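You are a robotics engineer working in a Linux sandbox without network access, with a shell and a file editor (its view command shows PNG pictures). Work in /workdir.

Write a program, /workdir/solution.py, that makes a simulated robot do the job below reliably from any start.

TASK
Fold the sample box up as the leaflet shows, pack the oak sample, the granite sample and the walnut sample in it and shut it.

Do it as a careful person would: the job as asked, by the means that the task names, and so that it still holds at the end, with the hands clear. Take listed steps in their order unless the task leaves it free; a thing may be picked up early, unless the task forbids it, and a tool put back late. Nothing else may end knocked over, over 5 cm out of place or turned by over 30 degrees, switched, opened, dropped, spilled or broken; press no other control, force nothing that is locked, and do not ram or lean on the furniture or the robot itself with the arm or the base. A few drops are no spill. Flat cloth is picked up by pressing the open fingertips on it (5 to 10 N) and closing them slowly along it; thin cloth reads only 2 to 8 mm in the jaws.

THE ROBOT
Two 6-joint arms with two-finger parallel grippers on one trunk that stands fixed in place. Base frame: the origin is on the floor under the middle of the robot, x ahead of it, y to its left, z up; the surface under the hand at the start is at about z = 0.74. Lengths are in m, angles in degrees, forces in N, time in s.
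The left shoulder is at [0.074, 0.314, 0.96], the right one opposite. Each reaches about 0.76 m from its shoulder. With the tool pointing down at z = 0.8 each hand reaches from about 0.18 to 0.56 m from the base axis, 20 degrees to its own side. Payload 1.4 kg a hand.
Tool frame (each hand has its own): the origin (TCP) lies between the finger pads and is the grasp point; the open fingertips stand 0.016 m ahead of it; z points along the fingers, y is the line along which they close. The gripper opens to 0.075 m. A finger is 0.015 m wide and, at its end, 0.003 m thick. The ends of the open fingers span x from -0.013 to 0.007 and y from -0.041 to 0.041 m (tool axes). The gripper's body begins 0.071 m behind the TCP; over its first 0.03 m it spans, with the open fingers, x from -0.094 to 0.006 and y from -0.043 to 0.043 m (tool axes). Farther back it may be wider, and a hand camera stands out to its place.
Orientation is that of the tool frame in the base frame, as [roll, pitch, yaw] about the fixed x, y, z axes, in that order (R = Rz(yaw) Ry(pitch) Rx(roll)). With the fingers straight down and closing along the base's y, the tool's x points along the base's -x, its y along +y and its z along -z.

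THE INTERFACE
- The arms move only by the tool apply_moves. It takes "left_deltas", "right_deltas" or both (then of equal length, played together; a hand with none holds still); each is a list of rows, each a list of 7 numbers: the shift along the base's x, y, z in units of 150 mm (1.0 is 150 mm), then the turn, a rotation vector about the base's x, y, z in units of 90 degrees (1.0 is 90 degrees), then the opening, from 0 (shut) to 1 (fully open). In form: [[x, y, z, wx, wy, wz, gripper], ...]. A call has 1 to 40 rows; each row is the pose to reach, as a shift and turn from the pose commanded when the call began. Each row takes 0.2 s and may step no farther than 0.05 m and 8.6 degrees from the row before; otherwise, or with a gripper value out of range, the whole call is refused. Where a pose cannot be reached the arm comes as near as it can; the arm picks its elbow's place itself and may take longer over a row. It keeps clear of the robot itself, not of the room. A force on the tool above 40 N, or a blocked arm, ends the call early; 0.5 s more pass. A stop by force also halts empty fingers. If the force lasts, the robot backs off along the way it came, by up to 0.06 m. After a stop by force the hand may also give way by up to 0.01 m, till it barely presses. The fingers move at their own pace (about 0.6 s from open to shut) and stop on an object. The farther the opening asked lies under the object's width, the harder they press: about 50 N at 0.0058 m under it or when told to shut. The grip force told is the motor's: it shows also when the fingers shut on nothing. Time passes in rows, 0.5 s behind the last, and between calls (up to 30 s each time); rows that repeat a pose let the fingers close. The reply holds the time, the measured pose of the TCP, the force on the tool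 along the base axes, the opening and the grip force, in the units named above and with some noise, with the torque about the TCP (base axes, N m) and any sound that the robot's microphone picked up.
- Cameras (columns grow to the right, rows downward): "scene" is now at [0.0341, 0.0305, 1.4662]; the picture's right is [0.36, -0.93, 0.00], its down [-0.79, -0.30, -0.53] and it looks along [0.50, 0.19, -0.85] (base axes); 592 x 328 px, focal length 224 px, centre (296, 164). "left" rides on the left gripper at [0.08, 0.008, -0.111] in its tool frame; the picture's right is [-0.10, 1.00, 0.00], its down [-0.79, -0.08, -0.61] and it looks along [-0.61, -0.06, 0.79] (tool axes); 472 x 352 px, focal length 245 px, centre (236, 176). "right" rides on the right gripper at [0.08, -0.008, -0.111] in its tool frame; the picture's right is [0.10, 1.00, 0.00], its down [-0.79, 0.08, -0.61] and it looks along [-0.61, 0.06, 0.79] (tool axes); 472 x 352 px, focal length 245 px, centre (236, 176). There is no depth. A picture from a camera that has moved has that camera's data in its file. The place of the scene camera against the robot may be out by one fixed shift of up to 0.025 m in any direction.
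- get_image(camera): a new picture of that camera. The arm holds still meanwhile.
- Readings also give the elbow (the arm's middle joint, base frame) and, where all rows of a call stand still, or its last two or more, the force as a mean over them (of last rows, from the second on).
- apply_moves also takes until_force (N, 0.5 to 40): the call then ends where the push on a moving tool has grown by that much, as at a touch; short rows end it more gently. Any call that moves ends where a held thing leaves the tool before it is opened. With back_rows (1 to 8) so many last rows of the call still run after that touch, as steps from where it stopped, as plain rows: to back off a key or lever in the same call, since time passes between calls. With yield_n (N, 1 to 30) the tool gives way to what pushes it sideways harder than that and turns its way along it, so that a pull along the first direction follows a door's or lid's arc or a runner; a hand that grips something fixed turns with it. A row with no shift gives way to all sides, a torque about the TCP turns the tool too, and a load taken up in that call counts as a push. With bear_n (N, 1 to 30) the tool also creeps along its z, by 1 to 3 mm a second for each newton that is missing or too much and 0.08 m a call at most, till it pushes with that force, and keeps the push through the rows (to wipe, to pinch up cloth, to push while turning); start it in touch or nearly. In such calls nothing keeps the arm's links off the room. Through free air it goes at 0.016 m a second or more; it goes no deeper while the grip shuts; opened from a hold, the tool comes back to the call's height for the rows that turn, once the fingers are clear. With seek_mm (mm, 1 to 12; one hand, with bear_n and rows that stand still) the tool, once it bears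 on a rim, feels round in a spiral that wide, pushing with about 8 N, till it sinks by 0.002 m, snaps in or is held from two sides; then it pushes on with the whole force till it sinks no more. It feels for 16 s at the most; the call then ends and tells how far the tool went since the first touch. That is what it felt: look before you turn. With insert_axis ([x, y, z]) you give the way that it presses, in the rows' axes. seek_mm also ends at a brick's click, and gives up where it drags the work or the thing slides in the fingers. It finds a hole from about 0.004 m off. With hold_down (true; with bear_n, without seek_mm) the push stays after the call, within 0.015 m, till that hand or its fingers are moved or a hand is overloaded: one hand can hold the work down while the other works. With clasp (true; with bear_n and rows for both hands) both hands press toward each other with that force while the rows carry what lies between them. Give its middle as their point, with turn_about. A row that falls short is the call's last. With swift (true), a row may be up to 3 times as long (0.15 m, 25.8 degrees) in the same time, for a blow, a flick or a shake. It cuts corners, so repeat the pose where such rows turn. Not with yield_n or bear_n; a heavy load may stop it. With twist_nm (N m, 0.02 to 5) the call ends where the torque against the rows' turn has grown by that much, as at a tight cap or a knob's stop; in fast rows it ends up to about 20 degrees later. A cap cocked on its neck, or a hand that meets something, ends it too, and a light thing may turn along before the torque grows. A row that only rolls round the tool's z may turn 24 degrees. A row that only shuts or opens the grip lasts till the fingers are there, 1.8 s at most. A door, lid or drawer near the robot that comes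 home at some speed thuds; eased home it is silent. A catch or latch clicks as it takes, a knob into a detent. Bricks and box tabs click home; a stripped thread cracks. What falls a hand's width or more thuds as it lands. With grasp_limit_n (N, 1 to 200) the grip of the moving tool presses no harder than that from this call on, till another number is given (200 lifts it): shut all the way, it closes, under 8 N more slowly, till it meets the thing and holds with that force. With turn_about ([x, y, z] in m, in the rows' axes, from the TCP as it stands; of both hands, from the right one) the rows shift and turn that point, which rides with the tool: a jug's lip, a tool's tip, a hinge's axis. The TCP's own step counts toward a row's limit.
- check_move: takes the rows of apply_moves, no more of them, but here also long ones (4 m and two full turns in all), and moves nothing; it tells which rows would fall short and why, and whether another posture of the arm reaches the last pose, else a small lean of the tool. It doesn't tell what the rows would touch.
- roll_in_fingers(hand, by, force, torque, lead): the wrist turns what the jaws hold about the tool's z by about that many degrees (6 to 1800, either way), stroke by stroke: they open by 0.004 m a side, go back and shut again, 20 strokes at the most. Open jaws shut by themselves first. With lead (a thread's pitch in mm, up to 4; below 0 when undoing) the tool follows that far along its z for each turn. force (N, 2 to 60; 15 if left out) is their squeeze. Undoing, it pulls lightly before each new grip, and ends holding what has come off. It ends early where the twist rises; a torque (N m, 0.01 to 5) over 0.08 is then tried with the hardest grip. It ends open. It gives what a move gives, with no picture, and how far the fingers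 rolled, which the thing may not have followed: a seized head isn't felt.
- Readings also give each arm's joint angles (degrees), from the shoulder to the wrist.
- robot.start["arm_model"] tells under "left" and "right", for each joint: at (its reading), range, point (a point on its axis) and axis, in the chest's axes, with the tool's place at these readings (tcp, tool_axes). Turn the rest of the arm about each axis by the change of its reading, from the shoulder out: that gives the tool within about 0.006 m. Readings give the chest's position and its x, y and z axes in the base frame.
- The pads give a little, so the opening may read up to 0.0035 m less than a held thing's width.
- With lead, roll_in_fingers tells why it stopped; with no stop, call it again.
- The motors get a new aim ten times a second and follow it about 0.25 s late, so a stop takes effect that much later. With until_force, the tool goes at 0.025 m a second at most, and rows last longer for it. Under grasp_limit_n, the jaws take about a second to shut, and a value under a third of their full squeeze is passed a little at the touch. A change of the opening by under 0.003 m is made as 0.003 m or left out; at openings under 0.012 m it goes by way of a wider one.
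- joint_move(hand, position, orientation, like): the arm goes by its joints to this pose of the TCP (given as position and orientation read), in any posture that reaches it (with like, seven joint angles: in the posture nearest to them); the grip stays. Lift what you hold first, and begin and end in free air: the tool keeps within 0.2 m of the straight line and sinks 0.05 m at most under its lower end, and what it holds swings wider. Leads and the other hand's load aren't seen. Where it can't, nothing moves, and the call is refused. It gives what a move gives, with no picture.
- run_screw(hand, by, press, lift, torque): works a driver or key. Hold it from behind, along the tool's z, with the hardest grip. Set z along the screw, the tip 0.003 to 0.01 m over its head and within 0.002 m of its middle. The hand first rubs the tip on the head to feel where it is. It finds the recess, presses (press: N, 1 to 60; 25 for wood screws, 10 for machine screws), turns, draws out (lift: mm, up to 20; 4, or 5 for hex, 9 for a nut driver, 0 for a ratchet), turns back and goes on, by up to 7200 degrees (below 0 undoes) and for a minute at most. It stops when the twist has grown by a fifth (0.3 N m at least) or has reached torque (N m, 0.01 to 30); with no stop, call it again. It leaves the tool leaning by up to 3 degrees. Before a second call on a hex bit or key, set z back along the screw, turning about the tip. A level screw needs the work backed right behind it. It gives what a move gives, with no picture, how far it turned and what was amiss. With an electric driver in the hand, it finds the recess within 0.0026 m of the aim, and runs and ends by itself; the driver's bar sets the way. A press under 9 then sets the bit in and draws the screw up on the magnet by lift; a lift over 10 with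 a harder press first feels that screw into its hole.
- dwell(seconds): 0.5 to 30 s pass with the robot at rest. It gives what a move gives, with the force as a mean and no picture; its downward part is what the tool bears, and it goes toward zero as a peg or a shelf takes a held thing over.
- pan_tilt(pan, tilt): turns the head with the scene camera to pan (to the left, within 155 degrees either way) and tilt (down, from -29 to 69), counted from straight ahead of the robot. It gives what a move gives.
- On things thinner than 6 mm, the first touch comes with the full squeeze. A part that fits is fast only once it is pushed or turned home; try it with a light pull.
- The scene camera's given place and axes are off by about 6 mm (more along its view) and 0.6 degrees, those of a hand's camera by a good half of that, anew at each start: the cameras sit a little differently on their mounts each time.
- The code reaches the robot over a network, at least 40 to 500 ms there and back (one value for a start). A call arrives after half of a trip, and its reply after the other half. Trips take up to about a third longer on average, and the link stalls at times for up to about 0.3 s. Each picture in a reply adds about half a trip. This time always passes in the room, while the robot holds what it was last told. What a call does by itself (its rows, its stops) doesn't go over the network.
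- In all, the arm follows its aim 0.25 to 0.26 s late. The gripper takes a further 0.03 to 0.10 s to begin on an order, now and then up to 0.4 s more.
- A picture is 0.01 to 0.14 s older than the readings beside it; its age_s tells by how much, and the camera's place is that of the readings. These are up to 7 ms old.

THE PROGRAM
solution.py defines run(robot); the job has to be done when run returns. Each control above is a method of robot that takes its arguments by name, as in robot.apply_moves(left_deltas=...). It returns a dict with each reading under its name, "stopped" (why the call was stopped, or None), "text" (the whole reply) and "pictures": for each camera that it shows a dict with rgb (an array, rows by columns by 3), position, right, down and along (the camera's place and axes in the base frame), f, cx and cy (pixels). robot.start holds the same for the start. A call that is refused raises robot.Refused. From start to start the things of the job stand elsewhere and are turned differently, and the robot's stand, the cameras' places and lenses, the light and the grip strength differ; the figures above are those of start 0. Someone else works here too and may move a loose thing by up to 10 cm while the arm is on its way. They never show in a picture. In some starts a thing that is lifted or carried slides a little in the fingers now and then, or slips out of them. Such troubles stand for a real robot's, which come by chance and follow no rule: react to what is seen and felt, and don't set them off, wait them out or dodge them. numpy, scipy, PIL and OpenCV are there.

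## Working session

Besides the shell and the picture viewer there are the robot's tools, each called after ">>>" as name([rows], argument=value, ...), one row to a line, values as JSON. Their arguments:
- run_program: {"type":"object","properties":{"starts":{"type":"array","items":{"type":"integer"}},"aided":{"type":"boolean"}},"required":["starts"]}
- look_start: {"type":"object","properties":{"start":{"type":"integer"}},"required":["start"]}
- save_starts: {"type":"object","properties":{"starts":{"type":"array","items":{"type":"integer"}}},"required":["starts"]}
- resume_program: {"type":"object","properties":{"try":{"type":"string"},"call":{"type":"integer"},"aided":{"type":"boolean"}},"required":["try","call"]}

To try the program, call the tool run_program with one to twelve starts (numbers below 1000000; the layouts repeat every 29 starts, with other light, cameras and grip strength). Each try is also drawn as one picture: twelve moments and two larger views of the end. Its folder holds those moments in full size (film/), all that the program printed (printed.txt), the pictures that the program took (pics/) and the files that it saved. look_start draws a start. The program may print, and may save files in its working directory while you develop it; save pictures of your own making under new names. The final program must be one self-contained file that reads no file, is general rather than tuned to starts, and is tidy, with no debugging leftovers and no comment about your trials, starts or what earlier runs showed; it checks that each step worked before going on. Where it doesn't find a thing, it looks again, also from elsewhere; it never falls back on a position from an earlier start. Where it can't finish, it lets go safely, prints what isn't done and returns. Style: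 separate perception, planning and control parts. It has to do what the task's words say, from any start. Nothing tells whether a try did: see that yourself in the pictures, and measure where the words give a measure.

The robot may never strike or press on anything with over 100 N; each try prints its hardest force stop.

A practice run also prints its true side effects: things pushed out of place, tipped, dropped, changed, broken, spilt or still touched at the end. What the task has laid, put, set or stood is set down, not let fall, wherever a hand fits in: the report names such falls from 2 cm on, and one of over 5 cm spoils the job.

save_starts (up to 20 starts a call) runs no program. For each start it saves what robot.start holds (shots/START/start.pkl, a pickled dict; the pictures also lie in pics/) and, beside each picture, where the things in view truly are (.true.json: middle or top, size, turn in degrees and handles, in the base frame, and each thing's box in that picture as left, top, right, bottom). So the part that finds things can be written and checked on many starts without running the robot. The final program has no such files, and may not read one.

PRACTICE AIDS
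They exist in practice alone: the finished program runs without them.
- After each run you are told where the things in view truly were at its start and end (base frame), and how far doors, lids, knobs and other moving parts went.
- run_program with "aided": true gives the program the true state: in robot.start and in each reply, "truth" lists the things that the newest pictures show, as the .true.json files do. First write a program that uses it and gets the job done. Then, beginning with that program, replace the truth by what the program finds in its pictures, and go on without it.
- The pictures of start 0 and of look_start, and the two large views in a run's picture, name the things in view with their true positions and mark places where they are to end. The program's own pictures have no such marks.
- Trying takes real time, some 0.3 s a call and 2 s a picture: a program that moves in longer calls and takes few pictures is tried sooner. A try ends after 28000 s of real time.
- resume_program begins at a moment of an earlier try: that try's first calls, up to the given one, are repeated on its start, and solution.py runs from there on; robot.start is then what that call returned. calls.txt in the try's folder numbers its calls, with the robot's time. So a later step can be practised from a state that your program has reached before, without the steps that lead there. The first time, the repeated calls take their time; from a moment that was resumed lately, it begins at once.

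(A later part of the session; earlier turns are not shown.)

```bash
cd /workdir; sed -n 95,315p prog/p4_plan.py
```

```text
        for yaw in sorted((bearing + aside, bearing + aside + 180), key=lambda a: abs(wrap(a - own))):
            camera = pose(point) @ turn(Z, yaw) @ shift(-0.4 * height, 0, height) @ attitude(pitch=-8)
            yield [Stroke([Aim(tilted(chain, camera @ pose(-CAMERA), tilt, point), 0)])]


# --- folding a flap that hangs on a panel on the table ---

class Pinch:
    """Folds a flap by closing the jaws across its crease.

    One finger is the anchor: it presses the panel on the table. The other catches the flap's edge
    and drives it up and over, while the hand leans so that the edge does not have to slide. At
    last the driving fingertip bears on the flap's face, as far from the crease as it can.
    """
    MOST_LEAN = 32

    def __init__(self, name, start, wanted, dip=0):
        panel = PANELS[name]
        self.name, self.dip, self.flat = name, dip, start < 9
        self.start = 0 if self.flat else start
        self.outward = np.cross(Z, panel.axis)
        self.width = max((np.array(panel.outline) - panel.about[:2]) @ self.outward[:2])
        self.anchor = min(70 - 3 * self.flat - self.width * cos(self.start), 67)
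        self.top = next((a for a in np.arange(self.start, wanted) if self.barred(a)), wanted)

    def edge(self, angle, inset=0):
        """Where the flap's edge, or a point inside it, lies from the anchor's tip."""
        along = self.width - inset
        return np.array([self.anchor + along * cos(angle) + 1.5 * sin(angle),
                         along * sin(angle) - 1.5 - 1.5 * cos(angle)])

    def sticking_lean(self, angle):
        edge, depth = self.edge(min(angle, 125)), max(self.edge(self.start)[1], 0)
        return heading(edge) - np.degrees(np.arcsin(depth / np.linalg.norm(edge))) - self.dip

    def lean(self, angle):
        bearing = min(heading(self.edge(max(angle, 120), 8)), self.MOST_LEAN)
        least = ramp(angle, [0, 30, max(70, self.start), 120], [-10, 0, 0, bearing])
        return np.clip(self.sticking_lean(angle), least, bearing)

    def barred(self, angle):
        """Whether the edge would jam on the driving finger, or the flap would lift the anchor."""
        lean = self.lean(angle)
        jams = self.sticking_lean(angle) > self.MOST_LEAN + 2 and angle - lean < 45
        return jams or self.flat and angle >= 50 or angle > 132 and self.anchor < 0.9 * self.width

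    def gap(self, angle):
        lean = self.lean(angle)
        points = self.edge(angle, np.linspace(0, self.width, 200)).T - [0, 2.5 * sin(lean)]
        between = points @ [-sin(lean), cos(lean)] >= 0
        between[0] = True
        return (points @ [cos(lean), sin(lean)])[between].max()

    def plans(self, box, middle, flip):
        """middle is the place along the crease; flip tells on which side the camera is."""
        panel = PANELS[self.name]
        for side, pitch, along in itertools.product((flip, -flip), (0, 10, 20, 30), (0, -20, -40)):
            at = np.array(panel.about) * [1, 1, 0] + (middle + along) * np.abs(panel.axis)
            crease = box.pose @ pose(at / 1000, np.c_[panel.axis, self.outward, Z])
            yield self.plan(crease, side, pitch)

    def plan(self, crease, flip, pitch):
        def jaws(lean, width, press=0, push=0, torque=0, height=0):
            T = (crease @ shift(0, -self.anchor - 2.5, 3 + height) @ turn(X, lean)
                 @ attitude(90 - 90 * flip, 0, pitch) @ shift(-7 * np.sign(pitch), 2.5 * flip))
            return tips(T, width, -press * Z - push * crease[:3, 1], torque * crease[:3, 0], -flip)

        def at(angle, lead, share=1, torque=0):
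            lean, gap = self.lean(angle), self.gap(angle)
            press, push = ramp(lean, [20, 32], [26, 23]), ramp(lean, [20, 32], [5, 3])
            aim = jaws(lean, gap - min(lead, 2.5) * (angle > 100), share * press, share * push, torque)
            return aim._replace(width=np.clip(gap - lead, 0, OPEN))

        first, last, torque = self.lean(self.start), self.lean(self.top / 2), -0.3 * self.flat
        angles = np.linspace(self.start, self.top, min(int((self.top - self.start) / 4.5) + 2, 22))[1:]
        early = [a for a in angles if a - self.lean(a) < 62]
        late = angles[len(early):]
        fold = [at(a, 12, torque=ramp(a, [0, 15, 70], [0, 0.2, 0])) for a in early]
        fold += [at(a, ramp(a, [late[0], late[0] + 25], [12, 2.5]),
                    torque=-0.3 * max(sin(a - 90 - self.lean(a)), 0)) for a in late]
        back = [at(a, 0, share) for a, share in
                zip(np.linspace(self.top, self.top / 2, 8)[1:], np.linspace(0.9, 0.4, 7))]
        landing = [jaws(first, OPEN, press) for press in (0, 2, 4, 5, 6, 9, 14, 20)]
        pressing = jaws(first, OPEN, 26, torque=torque)
        catch = [pressing._replace(width=70), pressing._replace(width=65),
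                 at(self.start, 12, torque=torque)]
        return [Stroke([jaws(first, OPEN, height=55), jaws(first, OPEN, height=8), *landing,
                        pressing], 12),
                Stroke(catch, hold=4, squeeze=18 if self.flat else 12),
                Stroke([*fold, *fold[-1:] * 3, *back, jaws(last, OPEN, 8), jaws(last, OPEN),
                        jaws(last, OPEN, height=55)], squeeze=20)]


# --- holding and moving the box ---

def place_for_sides(bench):
    """Both side walls lie clear of the robot's body and of the other things."""
    y = min(bench.right + 0.14, bench.shirt - 0.34)
    return on_table(ramp(y, [-0.47, -0.42], [0.375, 0.395]), y, 48)


def place_for_walls(bench):
    """The lid points to the left hand, and the inner wall overhangs the table's right edge."""
    y = min(bench.right + 0.145, bench.shirt - 0.33)
    x, yaw = (ramp(y, [-0.47, -0.42, -0.37], at) for at in ([0.36, 0.38, 0.39], [75, 83, 89]))
    return on_table(max(x, bench.front + 0.11), y, yaw)


def place_for_packing(bench):
    """Both hands reach the tray."""
    return on_table(max(0.35, bench.front + 0.07), min(bench.shirt - 0.12, -0.16), 90)


def hold_plans(chain, box):
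    """Presses the lid on the table with the shut fingers, leaning out of the other hand's way."""
    point = apply(box.pose, [0.258, 0, 0.004])
    for lean, aside in ((40, 20), (40, 10), (44, 10), (44, 0)):
        T = pointing(point, chain.bearing(pose(point)) - aside, lean)
        yield [Stroke([tips(up(T, 70)), tips(up(T, 8)), tips(T), tips(T, force=-18 * Z)], 15)]


def pin_plans(chain, bench, point):
    """Presses the shirt on the table beside a point, with the open fingertips."""
    x = np.clip(point[0], bench.shirt_front + 0.05, bench.shirt_back - 0.05)
    for pitch in (20, 10, 30):
        T = on_table(x, point[1] + 0.03) @ shift(z=8) @ attitude(-90, 0, pitch)
        yield [Stroke([tips(up(T, 70), 60), tips(up(T, 25), 60), tips(T, 60, -10 * Z)], 15)]


def take_strokes(grip, width=30):
    return [Stroke([tips(up(grip @ shift(z=-50), 20), width), tips(grip @ shift(z=-50), width),
                    tips(grip, width)]),
            Stroke([tips(grip, w) for w in (width / 2, 0)], hold=4)]


def leave_strokes(grip, width=30):
    return [Stroke([tips(grip, w) for w in np.linspace(0, width, 5)[1:]], hold=2),
            Stroke([tips(grip @ shift(z=-60), width)])]


def slide_plans(box, goal):
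    """Takes the box by its far side wall and slides it to a pose.

    It is turned a little short of its goal, so that the lid sweeps clear of the other things.
    """
    yaw, outward = heading(box.pose[:, 0]), 35 * cos(box.angles['side', -1])
    for short, pitch in itertools.product((0.03, 0), (0, -15, 15, -30)):
        grip = shift(30, -101.5 - outward, 22) @ attitude(pitch=pitch)
        x, y = goal[:2, 3] - [0, short]
        way = [on_table(x, y, yaw), on_table(x, y, heading(goal[:, 0])), goal]
        yield [*take_strokes(box.pose @ grip, 50),
               Stroke([tips(up(T @ grip, 1)) for T in way], 12, 2), *leave_strokes(goal @ grip, 50)]


def tray_grip(box, tipped):
    """The grip on the far side wall when the tray is tipped so far about its back crease."""
    return box.pose @ turn(Y, tipped, BACK_CREASE) @ shift(-10, -101.5, 16) @ attitude(pitch=35)


def twisted(box, deg, about):
    return Box(box.pose @ turn(Z, deg, about), box.angles)


def back_wall_plans(box, top):
    """Creases the back wall by tipping the tray up over the lid, and lets it come back.

    Meanwhile the box is twisted on the table as far as the hand needs it.
    """
    def tipping(angle, twist, share=1):
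        now = twisted(start, twist, BACK_CREASE)
        return tips(tray_grip(now, angle), 0, -3 * share * Z,
                    0.3 * share * min(angle / 20, 1) * now.pose[:3, 1])

    twists = itertools.product((0, 5, 10, 15, 20), (0, 10, 20, 30, 40), (0, 5, 10, 15))
    for first, most, last in sorted(twists, key=lambda t: 2 * t[0] + t[1] + 2 * t[2]):
        start, tipped = twisted(box, -first, (-10, -101.5, 0)), box.angles.get('floor', 0)
        there = [tipping(a, (first + most) * a / top) for a in np.linspace(tipped, top, 24)]
        back = [tipping((0.44 + 0.56 * s) * top, first + last + s * (most - last), s)
                for s in np.linspace(1, 0, 13)]
        yield [*take_strokes(tray_grip(start, tipped), 40), Stroke(there, hold=12),
               Stroke(back, hold=2), *leave_strokes(back[-1].T @ shift(z=TIP))]


def drag_plans(box, goal):
    """Takes the tipped tray by its far side wall and drags the box to a pose, the lid down."""
    for twist in (0, 3, 5):
        first, last = (tray_grip(place, box.angles['floor'])
                       for place in (box, twisted(Box(goal, {}), twist, BACK_CREASE)))
        yield [*take_strokes(first, 40), Stroke([tips(last)], 12, 2), *leave_strokes(last)]


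def carry_plans(box, goal):
    """Takes the tray by its far side wall, levels it and sets it down at a pose."""
    tipped, there = box.angles.get('floor', 0), Box(goal, {})
    for twist in (0, 5, 10, 15, 20):
        start = twisted(box, -twist, (-10, -101.5, 0))
        lower = [tips(tray_grip(start, a)) for a in np.linspace(tipped, min(tipped, 10), 6)]
        over = tips(up(tray_grip(there, min(tipped, 6)), 10))
        yield [*take_strokes(tray_grip(start, tipped), 40), Stroke(lower),
               Stroke([lifted(lower[-1], 6), over, tips(tray_grip(there, 0), force=-2 * Z)], 15, 2),
               *leave_strokes(tray_grip(there, 0))]


# --- the ears and the front wall ---

SEAT = 12


def ear_plans(chain, box, name, top):
    """One finger sweeps the ear inward and pinches it against its side wall.

    At first the finger slides toward the crease, so that its push does not turn the box.
    """
    end, s = 1 if name[0] == 'back ear' else -1, name[1]
    start, wall = box.angles.get(name, 0), frame(box, ('side', s))
    crease = wall @ from_axes(np.array([end * 73.2, s * 127, 1.5]) / 1000,
                              [-end * X, np.cross(-s * Y, -end * X), -s * Y])
    finger = np.sign(crease[:3, 1] @ wall[:3, 2])

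    def at(angle, tilt, clear=7, share=1):
        radius = ramp(angle, [0, 70, 110], [52, 38, 42])
```

```bash
cd /workdir; cat prog/p5_ctl.py
```

```text
# ---------------------------------------------------------------------------------------------
# Control
# ---------------------------------------------------------------------------------------------

STIFFNESS = np.array([80, 80, 80, 11, 11, 10])
FRICTION_LAG = np.radians([0.3, 0.7, 0.5, 0.4, 0.55, 0.45])
MOST_GIVE = 90
Row = namedtuple('Row', 'command aim q way')


class Halted(Trouble):
    """A move has ended early."""


def bridge(command, row):
    """The rows that lead from a command to a row, none of them too long."""
    count = int(np.ceil(max(1, *np.divide(apart(row.command, command), (48, 8.4)))))
    return [row._replace(command=blend(command, row.command, (k + 1) / count)) for k in range(count)]


class Arm:
    """Turns aims into commands that allow for the arm's offsets, softness and friction."""

    def __init__(self, name, start):
        self.name = name
        chest = from_axes(start['chest position'], start['chest axes'])
        self.nominal = self.chain = Chain(start['arm_model'][name], chest)
        self.mount, self.bias, self.squeeze, self.adrift = None, np.zeros(6), HARDEST, False
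        self.read(start)
        self.last = Row(self.told, Aim(self.T, self.width), self.q, np.zeros(6))

    def read(self, reply):
        def reading(name):
            return np.array(reply[f'{self.name}_{name}'])

        R = Rotation.from_euler('xyz', reading('orientation'), degrees=True).as_matrix()
        self.told = pose(reading('position'), R)
        self.load = np.r_[reading('ft_force'), reading('wrist_torque')]
        self.width = 1000 * float(reading('gripper_width'))
        self.q = self.nominal.solve(self.told, np.radians(reading('joint angles'))[JOINTS])[0]
        self.T, self.J, self.joints = self.chain.forward(self.q)

    def laden(self):
        """Whether the jaws are shut on something as wide as a sample."""
        return bool(self.last.aim.width == 0 and abs(self.width - SAMPLE_SIZE[1]) < 6)

    def held_up(self):
        """How far the tool has stayed above its aim."""
        return 1000 * (self.T - self.last.aim.T)[2, 3]

    def correct(self, offsets):
        self.chain, self.mount = self.nominal.corrected(offsets), nudge(offsets[12:])
        self.T, self.J, self.joints = self.chain.forward(self.q)
        aim = self.last.aim._replace(T=self.chain.forward(self.last.q)[0])
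        self.last = self.last._replace(aim=aim)

    def lose_track(self, stopped):
        """Starts anew from the readings, after a move that has not gone as commanded."""
        sprung = self.nominal.forward(self.q - self.J.T @ self.load / STIFFNESS)[0]
        self.last = Row(self.told if stopped else sprung, Aim(self.T, self.last.aim.width), self.q,
                        self.last.way)
        self.adrift = True

    def rejoin(self, rows):
        """After a stop, the way back to rows that were meant to be played."""
        self.last = self.last._replace(command=self.told)
        return bridge(self.told, rows[0]) + rows[1:]

    def regain_track(self):
        """At rest in free air, tells the true command from how far the tool is off its aim."""
        wanted, command = self.nominal.forward(self.last.q)[0], self.last.command
        R = self.told[:3, :3] @ wanted[:3, :3].T @ command[:3, :3]
        command = pose(command[:3, 3] + self.told[:3, 3] - wanted[:3, 3], R)
        self.last, self.adrift = self.last._replace(command=command), False

    def bend(self, aim, q):
        """How far the joints give under an aim's load."""
        return self.chain.forward(q)[1].T @ np.r_[aim.force, aim.torque] / STIFFNESS

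    def bearable(self, aims):
        """Eases the loads of a stroke that would end with its command far beyond the tool."""
        q = self.chain.solve(aims[-1].T, self.last.q)[0]
        give = apart(self.chain.forward(q + self.bend(aims[-1], q))[0], aims[-1].T)[0]
        return [loaded(aim, MOST_GIVE / max(give, MOST_GIVE)) for aim in aims]

    def rows_to(self, before, aim, q):
        way = np.clip(before.way + 3 * (q - before.q) / FRICTION_LAG, -1, 1)
        joints = q + self.bias + way * FRICTION_LAG + self.bend(aim, q)
        command = self.nominal.forward(np.clip(joints, *(self.chain.range + [0.005, -0.005]).T))[0]
        return bridge(before.command, Row(command, aim, q, way))

    def straight_rows(self, aims, step, after=None):
        rows = [after or self.last]
        for aim in aims:
            start = rows[-1].aim
            sizes = (*apart(aim.T, start.T), np.linalg.norm(aim.force - start.force))
            count = int(np.ceil(max(1, *np.divide(sizes, (step, min(7, 0.4 * step + 2), 6))) - 1e-6))
            for s in np.arange(1, count + 1) / count:
                between = Aim(blend(start.T, aim.T, s),
                              *(a + s * (b - a) for a, b in zip(start[1:], aim[1:])))
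                q, reached = self.chain.solve(between.T, rows[-1].q)
                if not reached:
                    raise Halted(f'the {self.name} hand cannot follow its path')
                rows += self.rows_to(rows[-1], between, q)
        return rows[1:]

    def swing_rows(self, aim, after):
        goal, reached = self.chain.search(aim.T, after.q)
        if not reached:
            raise Halted(f'the {self.name} hand cannot get there')
        way = [self.chain.forward(q)[0] for q in np.linspace(after.q, goal, 9)]
        pace = np.max([np.divide(apart(A, B), (44, 7.6)) for A, B in zip(way, way[1:])])
        count, rows = int(8 * pace) + 1, [after]
        for s in np.arange(1, count + 1) / count:
            q, width = after.q + s * (goal - after.q), ramp(s, [0.2, 0.8], [after.aim.width, aim.width])
            rows += self.rows_to(rows[-1], Aim(self.chain.forward(q)[0], width), q)
        return rows[1:]

    def route_rows(self, aim, height):
        """The way to an aim on which the fingertips pass everything so high over the table."""
        self.bias = np.zeros(6)
        rows = self.straight_rows([aloft(self.chain, self.last.q, self.last.aim, height)], 40)
        rows += self.swing_rows(aloft(self.chain, rows[-1].q, aim, height), rows[-1])
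        return rows + self.straight_rows([aim], 15, rows[-1])

    def trim(self):
        """At rest in free air, learns how far the arm is still off its aim."""
        self.bias = self.bias + self.last.q - self.q

    def deltas(self, rows):
        sent, turned, out = self.last.command, np.zeros(3), []
        for row in rows:
            short = unspin(row.command[:3, :3] @ sent[:3, :3].T)
            long = short - 2 * np.pi * unit(short + 1e-9)
            turned = min((short, long), key=lambda way: np.linalg.norm(way - turned))
            out.append(np.r_[(row.command - sent)[:3, 3] / 0.15, turned / (np.pi / 2),
                             np.clip(row.aim.width / OPEN, 0, 1)].tolist())
        return out


class Rig:
    """The robot's two arms, its cameras and its microphone."""

    def __init__(self, robot):
        self.robot = robot
        self.arms = self.left, self.right = Arm('left', robot.start), Arm('right', robot.start)
        self.greys, self.head_error, self.sounds = {}, None, ''

    def call(self, control, **arguments):
        try:
            reply = getattr(self.robot, control)(**arguments)
        except self.robot.Refused as refusal:
            raise Halted(str(refusal)) from None
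        if 'left_position' in reply:
            for arm in self.arms:
                arm.read(reply)
        self.sounds += ''.join(line for line in reply['text'].splitlines() if 'heard' in line)
        return reply

    def picture(self, arm=None):
        """A picture from the camera on an arm, or from the one on the head."""
        camera = arm.name if arm else 'scene'
        picture = Picture(self.call('get_image', camera=camera)['pictures'][camera],
                          self.greys.get(camera))
        self.greys[camera] = picture.grey
        if arm:
            picture.q, picture.mount = arm.q, inverse(arm.told) @ picture.T
            picture.T = arm.T @ picture.mount @ (np.eye(4) if arm.mount is None else arm.mount)
        elif self.head_error is None:
            picture.spread = np.array([15] * 3 + [0.5] * 3)
        else:
            picture.correct(self.head_error)
        for other in self.arms:
            hulls = hand_hulls(other.T, other.width) + [apply(other.T, LOAD)] * other.laden()
            for hull in hulls + ([] if other is arm else link_hulls(other.T, other.joints)):
                picture.cover(picture.free, hull, 0, 8 if other.mount is None else 3)
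        return picture

    def play(self, rows, hold=1, squeeze=HARDEST):
        """Plays rows for one arm or both, and holds the last one."""
        count = max(map(len, rows.values())) + hold
        rows = {arm: own + own[-1:] * (count - len(own)) for arm, own in rows.items()}
        for first in range(0, count, 40):
            part = {arm: own[first:first + 40] for arm, own in rows.items()}
            arguments = {f'{arm.name}_deltas': arm.deltas(own) for arm, own in part.items()}
            if any(arm.squeeze != squeeze for arm in part):
                arguments['grasp_limit_n'] = squeeze
            reply = self.call('apply_moves', **arguments)
            for arm, own in part.items():
                arm.last, arm.squeeze = own[-1], squeeze
            if reply['stopped']:
                return self.recover(reply, {arm: own[first:] for arm, own in rows.items()}, squeeze)
            for arm in part:
                if f'{arm.name} hand out of reach' in reply['text']:
                    arm.lose_track(False)
                    raise Halted('a hand has fallen short')

    def recover(self, reply, rows, squeeze):
        """A stop slackens both arms. The idle one takes up its hold again, and the other goes on
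        if all that has happened is that its half-open jaws have lost touch with a flap."""
        number = int((re.findall(r'in row (\d+)', reply['text']) or [40])[0])
        rows = {arm: own[min(number, len(own)) - 1:] for arm, own in rows.items()}
        idle = {arm: arm.rejoin([arm.last]) for arm in self.arms if arm not in rows}
        if 'left the tool' in reply['stopped'] and any(own[0].aim.width for own in rows.values()):
            return self.play({**idle, **{arm: arm.rejoin(rows[arm]) for arm in rows}}, 0, squeeze)
        for arm in rows:
            arm.last = rows[arm][0]
            arm.lose_track(True)
        if idle:
            self.play(idle)
        raise Halted(reply['stopped'])

    def move(self, paths, step=25, hold=1, squeeze=HARDEST):
        rows = {arm: arm.straight_rows(arm.bearable(aims), step) for arm, aims in paths.items()}
        self.play(rows, hold, squeeze)

    def clear(self, arm, plan, height):
        """Whether the robot finds that a plan's commands keep clear of its body and its other arm."""
        rows = arm.route_rows(plan[0].aims[0], height)
        some = list(np.linspace(0, len(rows) - 1, 8))
        for stroke in plan:
            rows += arm.straight_rows([loaded(aim, 1.25) for aim in stroke.aims], 40, rows[-1])
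            some.append(len(rows) - 1)
        some += list(np.linspace(some[7], some[-1], 40 - len(some)))
        deltas = arm.deltas([rows[i] for i in sorted(set(map(round, some)))])
        return 'fall short' not in self.call('check_move', **{f'{arm.name}_deltas': deltas})['text']

    def choose(self, arm, plans, height=0):
        """The first plan that the arm can get to and carry out."""
        for plan in plans:
            if within_reach(arm.chain, arm.last.q, plan) and self.clear(arm, plan, height):
                return plan
        raise Trouble(f'the {arm.name} hand cannot get there')

    def perform(self, arm, plan):
        for stroke in plan:
            if stroke.aims:
                self.move({arm: stroke.aims}, stroke.step, stroke.hold, stroke.squeeze)
            if stroke.exact:
                self.insist(arm)

    def perform_together(self, plans):
        for strokes in zip(*plans.values()):
            self.move({arm: stroke.aims for arm, stroke in zip(plans, strokes) if stroke.aims}, 10, 2)

    def insist(self, arm):
        """Pushes and presses harder till the tool is at its aim, or deeper."""
        for tries in (3, 2, 1, 0):
            aim = arm.last.aim
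            miss = np.minimum(1000 * (aim.T - arm.T)[:3, 3], [np.inf, np.inf, 0])
            force = aim.force + [0.4, 0.4, 1.2] * miss
            if not tries or np.linalg.norm(miss) < 3.5 or np.linalg.norm(force) > 28:
                break
            self.move({arm: [aim._replace(force=force)]}, hold=2, squeeze=arm.squeeze)
        if np.linalg.norm(miss) > 12:
            raise Halted('the hand is held up')

    def travel(self, arm, aim, height=0):
        self.play({arm: arm.route_rows(aim, height)}, 1 + 2 * arm.adrift)
        if arm.adrift:
            arm.regain_track()
            self.move({arm: [aim]})

    def park(self, arm, height):
        if apart(arm.last.aim.T, PARK[arm.name])[0] > 20:
            self.travel(arm, Aim(PARK[arm.name], arm.last.aim.width), height)

    def back_off(self, arm):
        """Opens the jaws a little and draws the hand out upward."""
        T, width = arm.last.aim.T, min(arm.width + 20, OPEN)
        self.move({arm: [Aim(T, width)]}, hold=3)
        ways = (Aim(tilted(arm.chain, up(T, 55), deg), width) for deg in (0, 8, -8, 16, 24))
        self.perform(arm, self.choose(arm, ([Stroke([way], 12)] for way in ways)))
```

```bash
cd /workdir; cat prog/p6_job.py
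```

```text
# ---------------------------------------------------------------------------------------------
# The job. Each step begins with what is known of the box, and looks at what it has done.
# ---------------------------------------------------------------------------------------------

ROLLED = {'front': 90, 'top': 90, 'inner': 90, ('side', 1): 91, ('side', -1): 91,
          ('front ear', 1): 90, ('front ear', -1): 90}
SPRUNG = {'back': 45, 'lid': 40, 'tuck': 60}
SHUT = {'back': 88, 'lid': 92, 'tuck': 90}
FAINT, CLEAR = 0.22, 0.38


def sprung_back(top):
    """The angle at which a crease comes to rest after it has been bent to top."""
    return top * ramp(top, [90, 120, 160], [0.45, 0.52, 0.56])


class Job:
    def __init__(self, rig):
        self.rig, self.left, self.right = rig, rig.left, rig.right
        self.box, self.bench, self.holding, self.packed = Box(None, {}), None, False, []

    def steps(self):
        return [('finding the blank', self.get_ready),
                ('folding up the far side', self.fold_far_side),
                ('folding up the near side', self.fold_near_side),
                ('folding in the front ears', lambda: self.fold_ears('front ear')),
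                ('rolling over the front wall', self.roll_front_wall),
                ('locking the front wall', self.lock_front_wall),
                ('folding in the back ears', lambda: self.fold_ears('back ear')),
                ('folding up the back wall', self.fold_back_wall),
                ('folding the wings and the tuck flap', self.fold_lid_flaps),
                ('setting the box out for packing', self.set_out),
                ('packing the oak sample', lambda: self.pack('oak')),
                ('packing the granite sample', lambda: self.pack('granite')),
                ('packing the walnut sample', lambda: self.pack('walnut')),
                ('shutting the lid', self.shut)]

    # --- keeping track of the box ---

    def angle(self, name):
        return self.box.angles.get(name, 0)

    def headroom(self):
        """How high over the table the fingertips pass everything."""
        if self.box.pose is None:
            return 150
        top = 1000 * (np.concatenate(corners(self.box))[:, 2].max() - TABLE)
        return max(100, top + 45) + 15 * any(arm.laden() for arm in self.rig.arms)

    def park(self, *arms):
        for arm in arms:
            self.rig.park(arm, self.headroom())

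    def search(self, unsure={}):
        """Looks all over the table for the box, with the head."""
        self.let_go()
        self.park(*self.rig.arms)
        for pan, tilt in HEAD_VIEWS:
            self.rig.call('pan_tilt', pan=pan, tilt=tilt)
            picture = self.rig.picture()
            fit = track_box([picture], find_box(picture, self.box.angles, unsure), unsure, 12)
            if convincing(fit) and (self.bench or find_bench(picture)):
                self.box = fit.box
                return picture
        raise Trouble('the box is nowhere to be seen')

    def view(self, arm, plans):
        plan = self.rig.choose(arm, plans, self.headroom())
        self.rig.travel(arm, plan[0].aims[0], self.headroom())
        return self.rig.picture(arm)

    def look(self, unsure={}, u=0, other=None):
        """Looks at the box, about the point u of its middle line, and measures the unsure angles.

        other is a second guess: changed angles and their unsure ranges.
        """
        for _ in range(2):
            point, yaw = apply(self.box.pose, [u / 1000, 0, 0]), heading(self.box.pose[:, 0])
            pictures = [self.view(self.right, survey_views(self.right.chain, point, yaw + by))
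                        for by in (90, 0)]
            fits = [track_box(pictures, bent(self.box, angles), ranges)
                    for angles, ranges in [({}, unsure)] + [other] * bool(other)]
            fit = max(fits, key=lambda f: f.found * f.share)
            if convincing(fit):
                self.box = fit.box
                return
            self.search(unsure)
        raise Trouble('the box does not look as it should')

    def approach(self, arm, planner):
        """Brings the hand to the start of a plan, and makes sure that the box is still there."""
        sure = False
        for _ in range(4):
            plan = self.rig.choose(arm, planner(self.box), self.headroom())
            hover = plan[0].aims[0]
            self.rig.travel(arm, hover, max(self.headroom(), tip_height(hover) + 30))
            arm.trim()
            picture = self.rig.picture(arm)
            for sample in self.packed:
                picture.cover(picture.free, apply(self.box.pose @ sample, SAMPLE_CORNERS), 0)
            fit = refit_box([picture], self.box, 2, (6, 4, 3, 2))
            if fit.share > 0.4 and apart(fit.box.pose, self.box.pose)[0] < 6:
                return moved(plan, fit.box.pose @ inverse(self.box.pose))
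            if sure:
                return plan
            before = self.box.pose
            if arm is self.left:
                self.park(self.left)
                self.look()
                self.park(self.right)
            else:
                self.look()
            sure = apart(before, self.box.pose)[0] < 6
        raise Trouble('the box keeps moving')

    def work(self, planner):
        """Carries out a plan with the right hand, and tells whether it went to its end."""
        plan = self.approach(self.right, planner)
        try:
            self.rig.perform(self.right, plan)
        except Halted:
            self.rig.back_off(self.right)
            return False
        return True

    # --- getting ready ---

    def calibrate(self, arm, point, slack):
        pictures = []
        for view in CALIBRATION_VIEWS[arm.name]:
            for plan in calibration_views(arm.chain, point, view):
                if arm.chain.follows([plan[0].aims[0].T], arm.last.q):
                    self.rig.travel(arm, plan[0].aims[0])
                    pictures.append(self.rig.picture(arm))
                    break
        self.park(arm)
        return calibrate_arm(arm.nominal, pictures, self.box, slack)

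    def get_ready(self):
        """Finds the blank and the bench, and calibrates the right arm and the head on the blank."""
        self.search()
        before = self.box.pose
        result = self.calibrate(self.right, before[:3, 3], 20)
        picture = self.search()
        if result is None or apart(before, self.box.pose)[0] > 8:
            raise Trouble('the right hand sees the blank unclearly')
        offsets, self.box = result
        self.right.correct(offsets)
        self.rig.head_error = picture.error(fit_camera(picture, self.box, 40).cameras[0])
        picture.correct(self.rig.head_error)
        self.bench = find_bench(picture)
        if self.bench is None:
            raise Trouble('the edges of the table are not seen')

    def calibrate_left(self):
        self.park(self.right)
        result = self.calibrate(self.left, apply(self.box.pose, [0.13, 0, 0]), 0.7)
        before = self.box.pose
        self.look()
        if result is None or apart(before, self.box.pose)[0] > 5:
            raise Trouble('the left hand sees the box unclearly')
        self.left.correct(result[0])

    # --- placing and holding the box ---

    def slide_to(self, goal, slack=15):
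        for _ in range(4):
            distance, angle = apart(self.box.pose, goal)
            if distance < slack and angle < 6:
                return
            self.let_go()
            self.pin_shirt()
            planner = drag_plans if self.angle('floor') > 10 else slide_plans
            if self.work(lambda box: planner(box, goal)):
                self.box = Box(goal, self.box.angles)
            self.let_go()
            self.look()
        raise Trouble('the box does not slide to its place')

    def pin_shirt(self):
        """Keeps a blank that lies under the shirt's edge from taking the shirt along."""
        point = under_shirt(self.box, self.bench)
        if point is not None:
            self.park(self.right)
            plan = self.rig.choose(self.left, pin_plans(self.left.chain, self.bench, point))
            self.rig.travel(self.left, plan[0].aims[0], self.headroom())
            self.holding = True
            self.rig.perform(self.left, plan)

    def hold_lid(self):
        if self.left.mount is None:
            self.calibrate_left()
        if not self.holding:
            plan = self.approach(self.left, lambda box: hold_plans(self.left.chain, box))
            self.holding = True
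            self.rig.perform(self.left, plan)

    def let_go(self):
        if self.holding:
            self.holding = False
            self.rig.move({self.left: [lifted(self.left.last.aim, h) for h in (0, 40)]}, 15)
            self.park(self.left)

    # --- folding ---

    def fold_flap(self, name, top, enough, middle, flip, u):
        """Overbends a flap, pass by pass, till it stays up far enough.

        middle is the place along its crease, flip the camera's side and u where to look.
        """
        for count in range(9):
            start = self.angle(name)
            if start >= enough:
                return
            pinch = Pinch(name, start, top, count % 3 if start < 9 else 0)
            self.work(lambda box: pinch.plans(box, middle, flip))
            unsure = {name: (pinch.start - 6, max(start, sprung_back(pinch.top)) + 25)}
            if pinch.top > 90:
                unsure.update({ear: (-45, 10) for ear in NAMES if PANELS[ear].parent == name})
            self.look(unsure, u)
            if start > enough - 12:
                top += 2
        if self.angle(name) < enough - 4:
            raise Trouble('a flap does not stay up')

    def fold_far_side(self):
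        """The side is first raised where the blank lies, to have a handle for sliding it."""
        self.fold_flap(('side', -1), 132, 56, 0, -1, 0)
        self.slide_to(place_for_sides(self.bench), 25)
        self.fold_flap(('side', -1), 157, 84, 0, -1, 0)

    def fold_near_side(self):
        self.slide_to(place_for_sides(self.bench), 25)
        self.fold_flap(('side', 1), 157, 84, 0, 1, 0)

    def fold_ears(self, kind):
        self.slide_to(place_for_walls(self.bench))
        self.hold_lid()
        for name in (kind, 1), (kind, -1):
            for top in (158, 162, 166, 170):
                start = self.angle(name)
                if start < 76:
                    self.work(lambda box: ear_plans(self.right.chain, box, name, top))
                    self.look({name: (start - 10, 115), ('side', name[1]): (75, 100)},
                              40 if kind == 'back ear' else -40)
            if self.angle(name) < 76:
                raise Trouble('an ear does not stay in')

    def raise_front_wall(self):
        self.slide_to(place_for_walls(self.bench))
        self.hold_lid()
        for _ in range(3):
            if self.angle('top') + self.angle('inner') > 25:
                return
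            self.work(lambda box: front_plans(box, raise_plan))
            self.box = bent(self.box, {'front': 45, 'top': 42, 'inner': 3})
            self.look({'front': (0, 66), 'top': (0, 66)}, -50, ({'top': 0}, {'front': (0, 66)}))
        raise Trouble('the front wall does not stay up')

    def roll_front_wall(self):
        self.raise_front_wall()
        self.rig.sounds = ''
        for _ in range(4):
            self.work(lambda box: front_plans(box, roll_plan))
            self.box = bent(self.box, {'front': 55, 'top': 45})
            self.look({'front': (36, 72), 'top': (21, 66), 'inner': (0, 75)}, -30, (ROLLED, {}))
            if self.angle('front') > 80:
                return
        raise Trouble('the inner wall does not stay in')

    def lock_front_wall(self):
        self.hold_lid()
        for count, aside in enumerate((0, 0, 40, -40)):
            if count and 'click' not in self.rig.sounds:
                self.work(seat_plans)
            if 'click' not in self.rig.sounds:
                self.work(lambda box: click_plans(box, aside))
        self.look()
        if 'click' not in self.rig.sounds:
            raise Trouble('the tabs do not click home')

    def fold_back_wall(self):
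        """Leaves the lid flat on the table, with the tray tipped up on the creased back wall."""
        self.let_go()
        for top in (92, 92, 96):
            if self.angle('floor') > 28:
                return
            self.work(lambda box: back_wall_plans(box, top))
            self.box = bent(self.box, {'floor': 40, 'back': 0})
            self.look({'floor': (0, 60)}, 110, ({'floor': 0, 'back': 40}, {'back': (0, 60)}))
        if self.angle('floor') <= 28:
            raise Trouble('the back wall does not stay up')

    def fold_lid_flaps(self):
        self.slide_to(place_for_walls(self.bench), 18)
        for s in (1, -1):
            self.fold_flap(('wing', s), 166, 90, 208, s, 200)
        self.fold_flap('tuck', 120, 55, 30, 1, 240)

    def set_out(self):
        """Sets the tray on its floor where both hands reach it."""
        goal = place_for_packing(self.bench)
        for _ in range(4):
            distance, angle = apart(self.box.pose, goal)
            if distance < 22 and angle < 8 and self.angle('floor') < 4:
                return
            opening = self.angle('floor') + self.angle('back')
            if self.work(lambda box: carry_plans(box, goal)):
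                self.box = Box(goal, self.box.angles)
            self.box = bent(self.box, {'floor': 0, 'back': opening})
            self.look({'back': (20, 60)}, 40, ({'floor': opening, 'back': 0}, {'floor': (20, 60)}))
        raise Trouble('the box does not stand where it should')

    # --- packing and shutting ---

    def only(self, arm):
        """Takes the other hand out of the way."""
        self.park(self.left if arm is self.right else self.right)
        return arm

    def nearer_hand(self, point):
        return self.left if point[1] > 0 else self.right

    def peer(self, point, asides=(0, 30, -30)):
        """A close picture of a point."""
        arm = self.only(self.nearer_hand(point))
        return self.view(arm, sample_views(arm.chain, point, asides))

    def locate(self, name, points):
        """Looks about one point after the other. What may be the sample gets a second look."""
        kind, best = name if name == 'oak' else MATERIAL[name], Sample(None, FAINT)
        others = [self.box.pose @ sample for sample in self.packed]
        for point in points:
            first = self.peer(point)
            guess = find_sample(first, kind, point, others)
            if guess.score > best.score and at_hand(guess.pose[:3, 3]):
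                pictures = [first, self.peer(guess.pose[:3, 3], (35, -35, 20, -20, 0))]
                sample = match_sample(pictures, kind, guess.pose, 30, span(0, 6, 3),
                                      (-BOARD, 0, 6, 12, 18, 24), others=others)
                best = max(best, sample, key=lambda s: s.score)
            if best.score > CLEAR:
                break
        if best.pose is None:
            raise Trouble(f'the {name} sample is nowhere to be seen')
        return best

    def hand_for(self, sample):
        """The hand that takes a sample most easily and can also put it in, if there is one."""
        def first(plans):
            return next((plan for plan in plans if within_reach(arm.chain, arm.last.q, plan)), None)

        for most, arm in itertools.product((1, 3, 6, 9), (self.right, self.left)):
            plan = first(pick_plans(arm.chain, self.box, sample, most))
            if plan and first(put_plans(arm.chain, self.box, held_pose(plan, sample), self.packed)):
                return arm
        return None

    def draw_near(self, arm, sample):
        plan = self.rig.choose(arm, draw_plans(arm.chain, sample), self.headroom())
        self.rig.travel(arm, plan[0].aims[0], self.headroom())
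        self.rig.perform(arm, plan)

    def pick_up(self, arm, material, sample, sure):
        """Returns where the sample lies in the tool frame, or None if it has not been taken."""
        plan = self.rig.choose(arm, pick_plans(arm.chain, self.box, sample), self.headroom())
        self.rig.travel(arm, plan[0].aims[0], self.headroom())
        arm.trim()
        seen = match_sample([self.rig.picture(arm)], material, sample, 20, span(0, 6, 2), span(3, 12, 3))
        there = seen.score > FAINT and np.linalg.norm((seen.pose - sample)[:2, 3]) < 0.017
        if not (there or sure):
            return None
        aimed = moved(plan, seen.pose @ inverse(sample)) if there else plan
        self.rig.perform(arm, aimed[:2])
        take, lift = moved(aimed[2:], shift(z=arm.held_up() + 4 - FEEL))
        self.rig.perform(arm, [take])
        if not arm.laden():
            self.rig.back_off(arm)
            return None
        self.rig.perform(arm, [lift])
        return held_pose(plan, sample)

    def put_in(self, arm, material, held):
        """Sets the sample down in the tray, and returns where it is seen or else was felt to be."""
        plan = self.approach(arm, lambda box: put_plans(arm.chain, box, held, self.packed))
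        self.rig.perform(arm, plan[:2])
        felt = arm.laden() and abs(arm.held_up()) < 8
        self.rig.perform(arm, plan[2:])
        place = plan[1].aims[0].T @ held
        place = on_table(*place[:2, 3], heading(place[:, 0]), place[2, 3])
        picture = self.peer((place + self.box.pose)[:3, 3] / 2)
        seen = match_sample([picture], material, place, 24, span(0, 15, 3), pull=0.002)
        return seen if seen.score > FAINT else Sample(place, CLEAR * felt)

    def fetch(self, material, sample, sure):
        """Takes a sample to the tray, or at least nearer. Returns what is then known of it."""
        able = self.hand_for(sample)
        arm = self.only(able or self.nearer_hand(sample[:3, 3]))
        try:
            if not able:
                self.draw_near(arm, sample)
            elif (held := self.pick_up(arm, material, sample, sure)) is not None:
                return self.put_in(arm, material, held)
        except Halted:
            sample = arm.T
            self.rig.back_off(arm)
            self.park(self.left)
            self.look({'back': (0, 60)}, 40)
        return Sample(sample, 0)

    def pack(self, name):
        """A sample that has been moved or has slipped is first sought where it was last."""
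        last = []
        for _ in range(7):
            sample = self.locate(name, last + SEARCH_POINTS)
            sure = sample.score > CLEAR and any(
                np.linalg.norm(point[:2] - sample.pose[:2, 3]) < 0.008 for point in last)
            if not in_tray(self.box, sample.pose):
                sample = self.fetch(MATERIAL[name], sample.pose, sure)
            if sample.score > FAINT and in_tray(self.box, sample.pose):
                self.packed.append(inverse(self.box.pose) @ sample.pose)
                return
            last = [np.r_[sample.pose[:2, 3], TABLE]]
        raise Trouble(f'the {name} sample does not get into the tray')

    def shut(self):
        for _ in range(4):
            self.only(self.right)
            plans = {self.right: self.approach(self.right, tuck_plans),
                     self.left: self.rig.choose(self.left, lid_plans(self.box), self.headroom())}
            self.rig.travel(self.left, plans[self.left][0].aims[0], self.headroom())
            try:
                self.rig.perform_together(plans)
            except Halted:
                for arm in plans:
                    self.rig.back_off(arm)
            self.park(self.left)
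            self.box = bent(self.box, SPRUNG)
            self.look({'back': (25, 90), 'lid': (0, 90)}, 0, (SHUT, {'lid': (66, 96)}))
            if self.angle('back') > 80 and self.angle('back') + self.angle('lid') > 170:
                return
        raise Trouble('the lid does not stay shut')

    # --- trouble ---

    def withdraw(self):
        """Lets go of everything and takes the hands away."""
        self.let_go()
        self.park(*self.rig.arms)

    def attempt(self, step):
        """Does a step. After trouble it clears the view, looks anew and tries again."""
        for left in (2, 1, 0):
            try:
                return step()
            except Trouble:
                if not left:
                    raise
                self.withdraw()
                if self.bench:
                    self.look()


def run(robot):
    job = Job(Rig(robot))
    steps = job.steps()
    try:
        while steps:
            job.attempt(steps[0][1])
            del steps[0]
    except Trouble as trouble:
        print(f'Stopped because {trouble}. Not done: ' + ', '.join(what for what, _ in steps) + '.')
    try:
        job.withdraw()
    except Trouble as trouble:
        print(f'The hands are not parked, because {trouble}.')
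```

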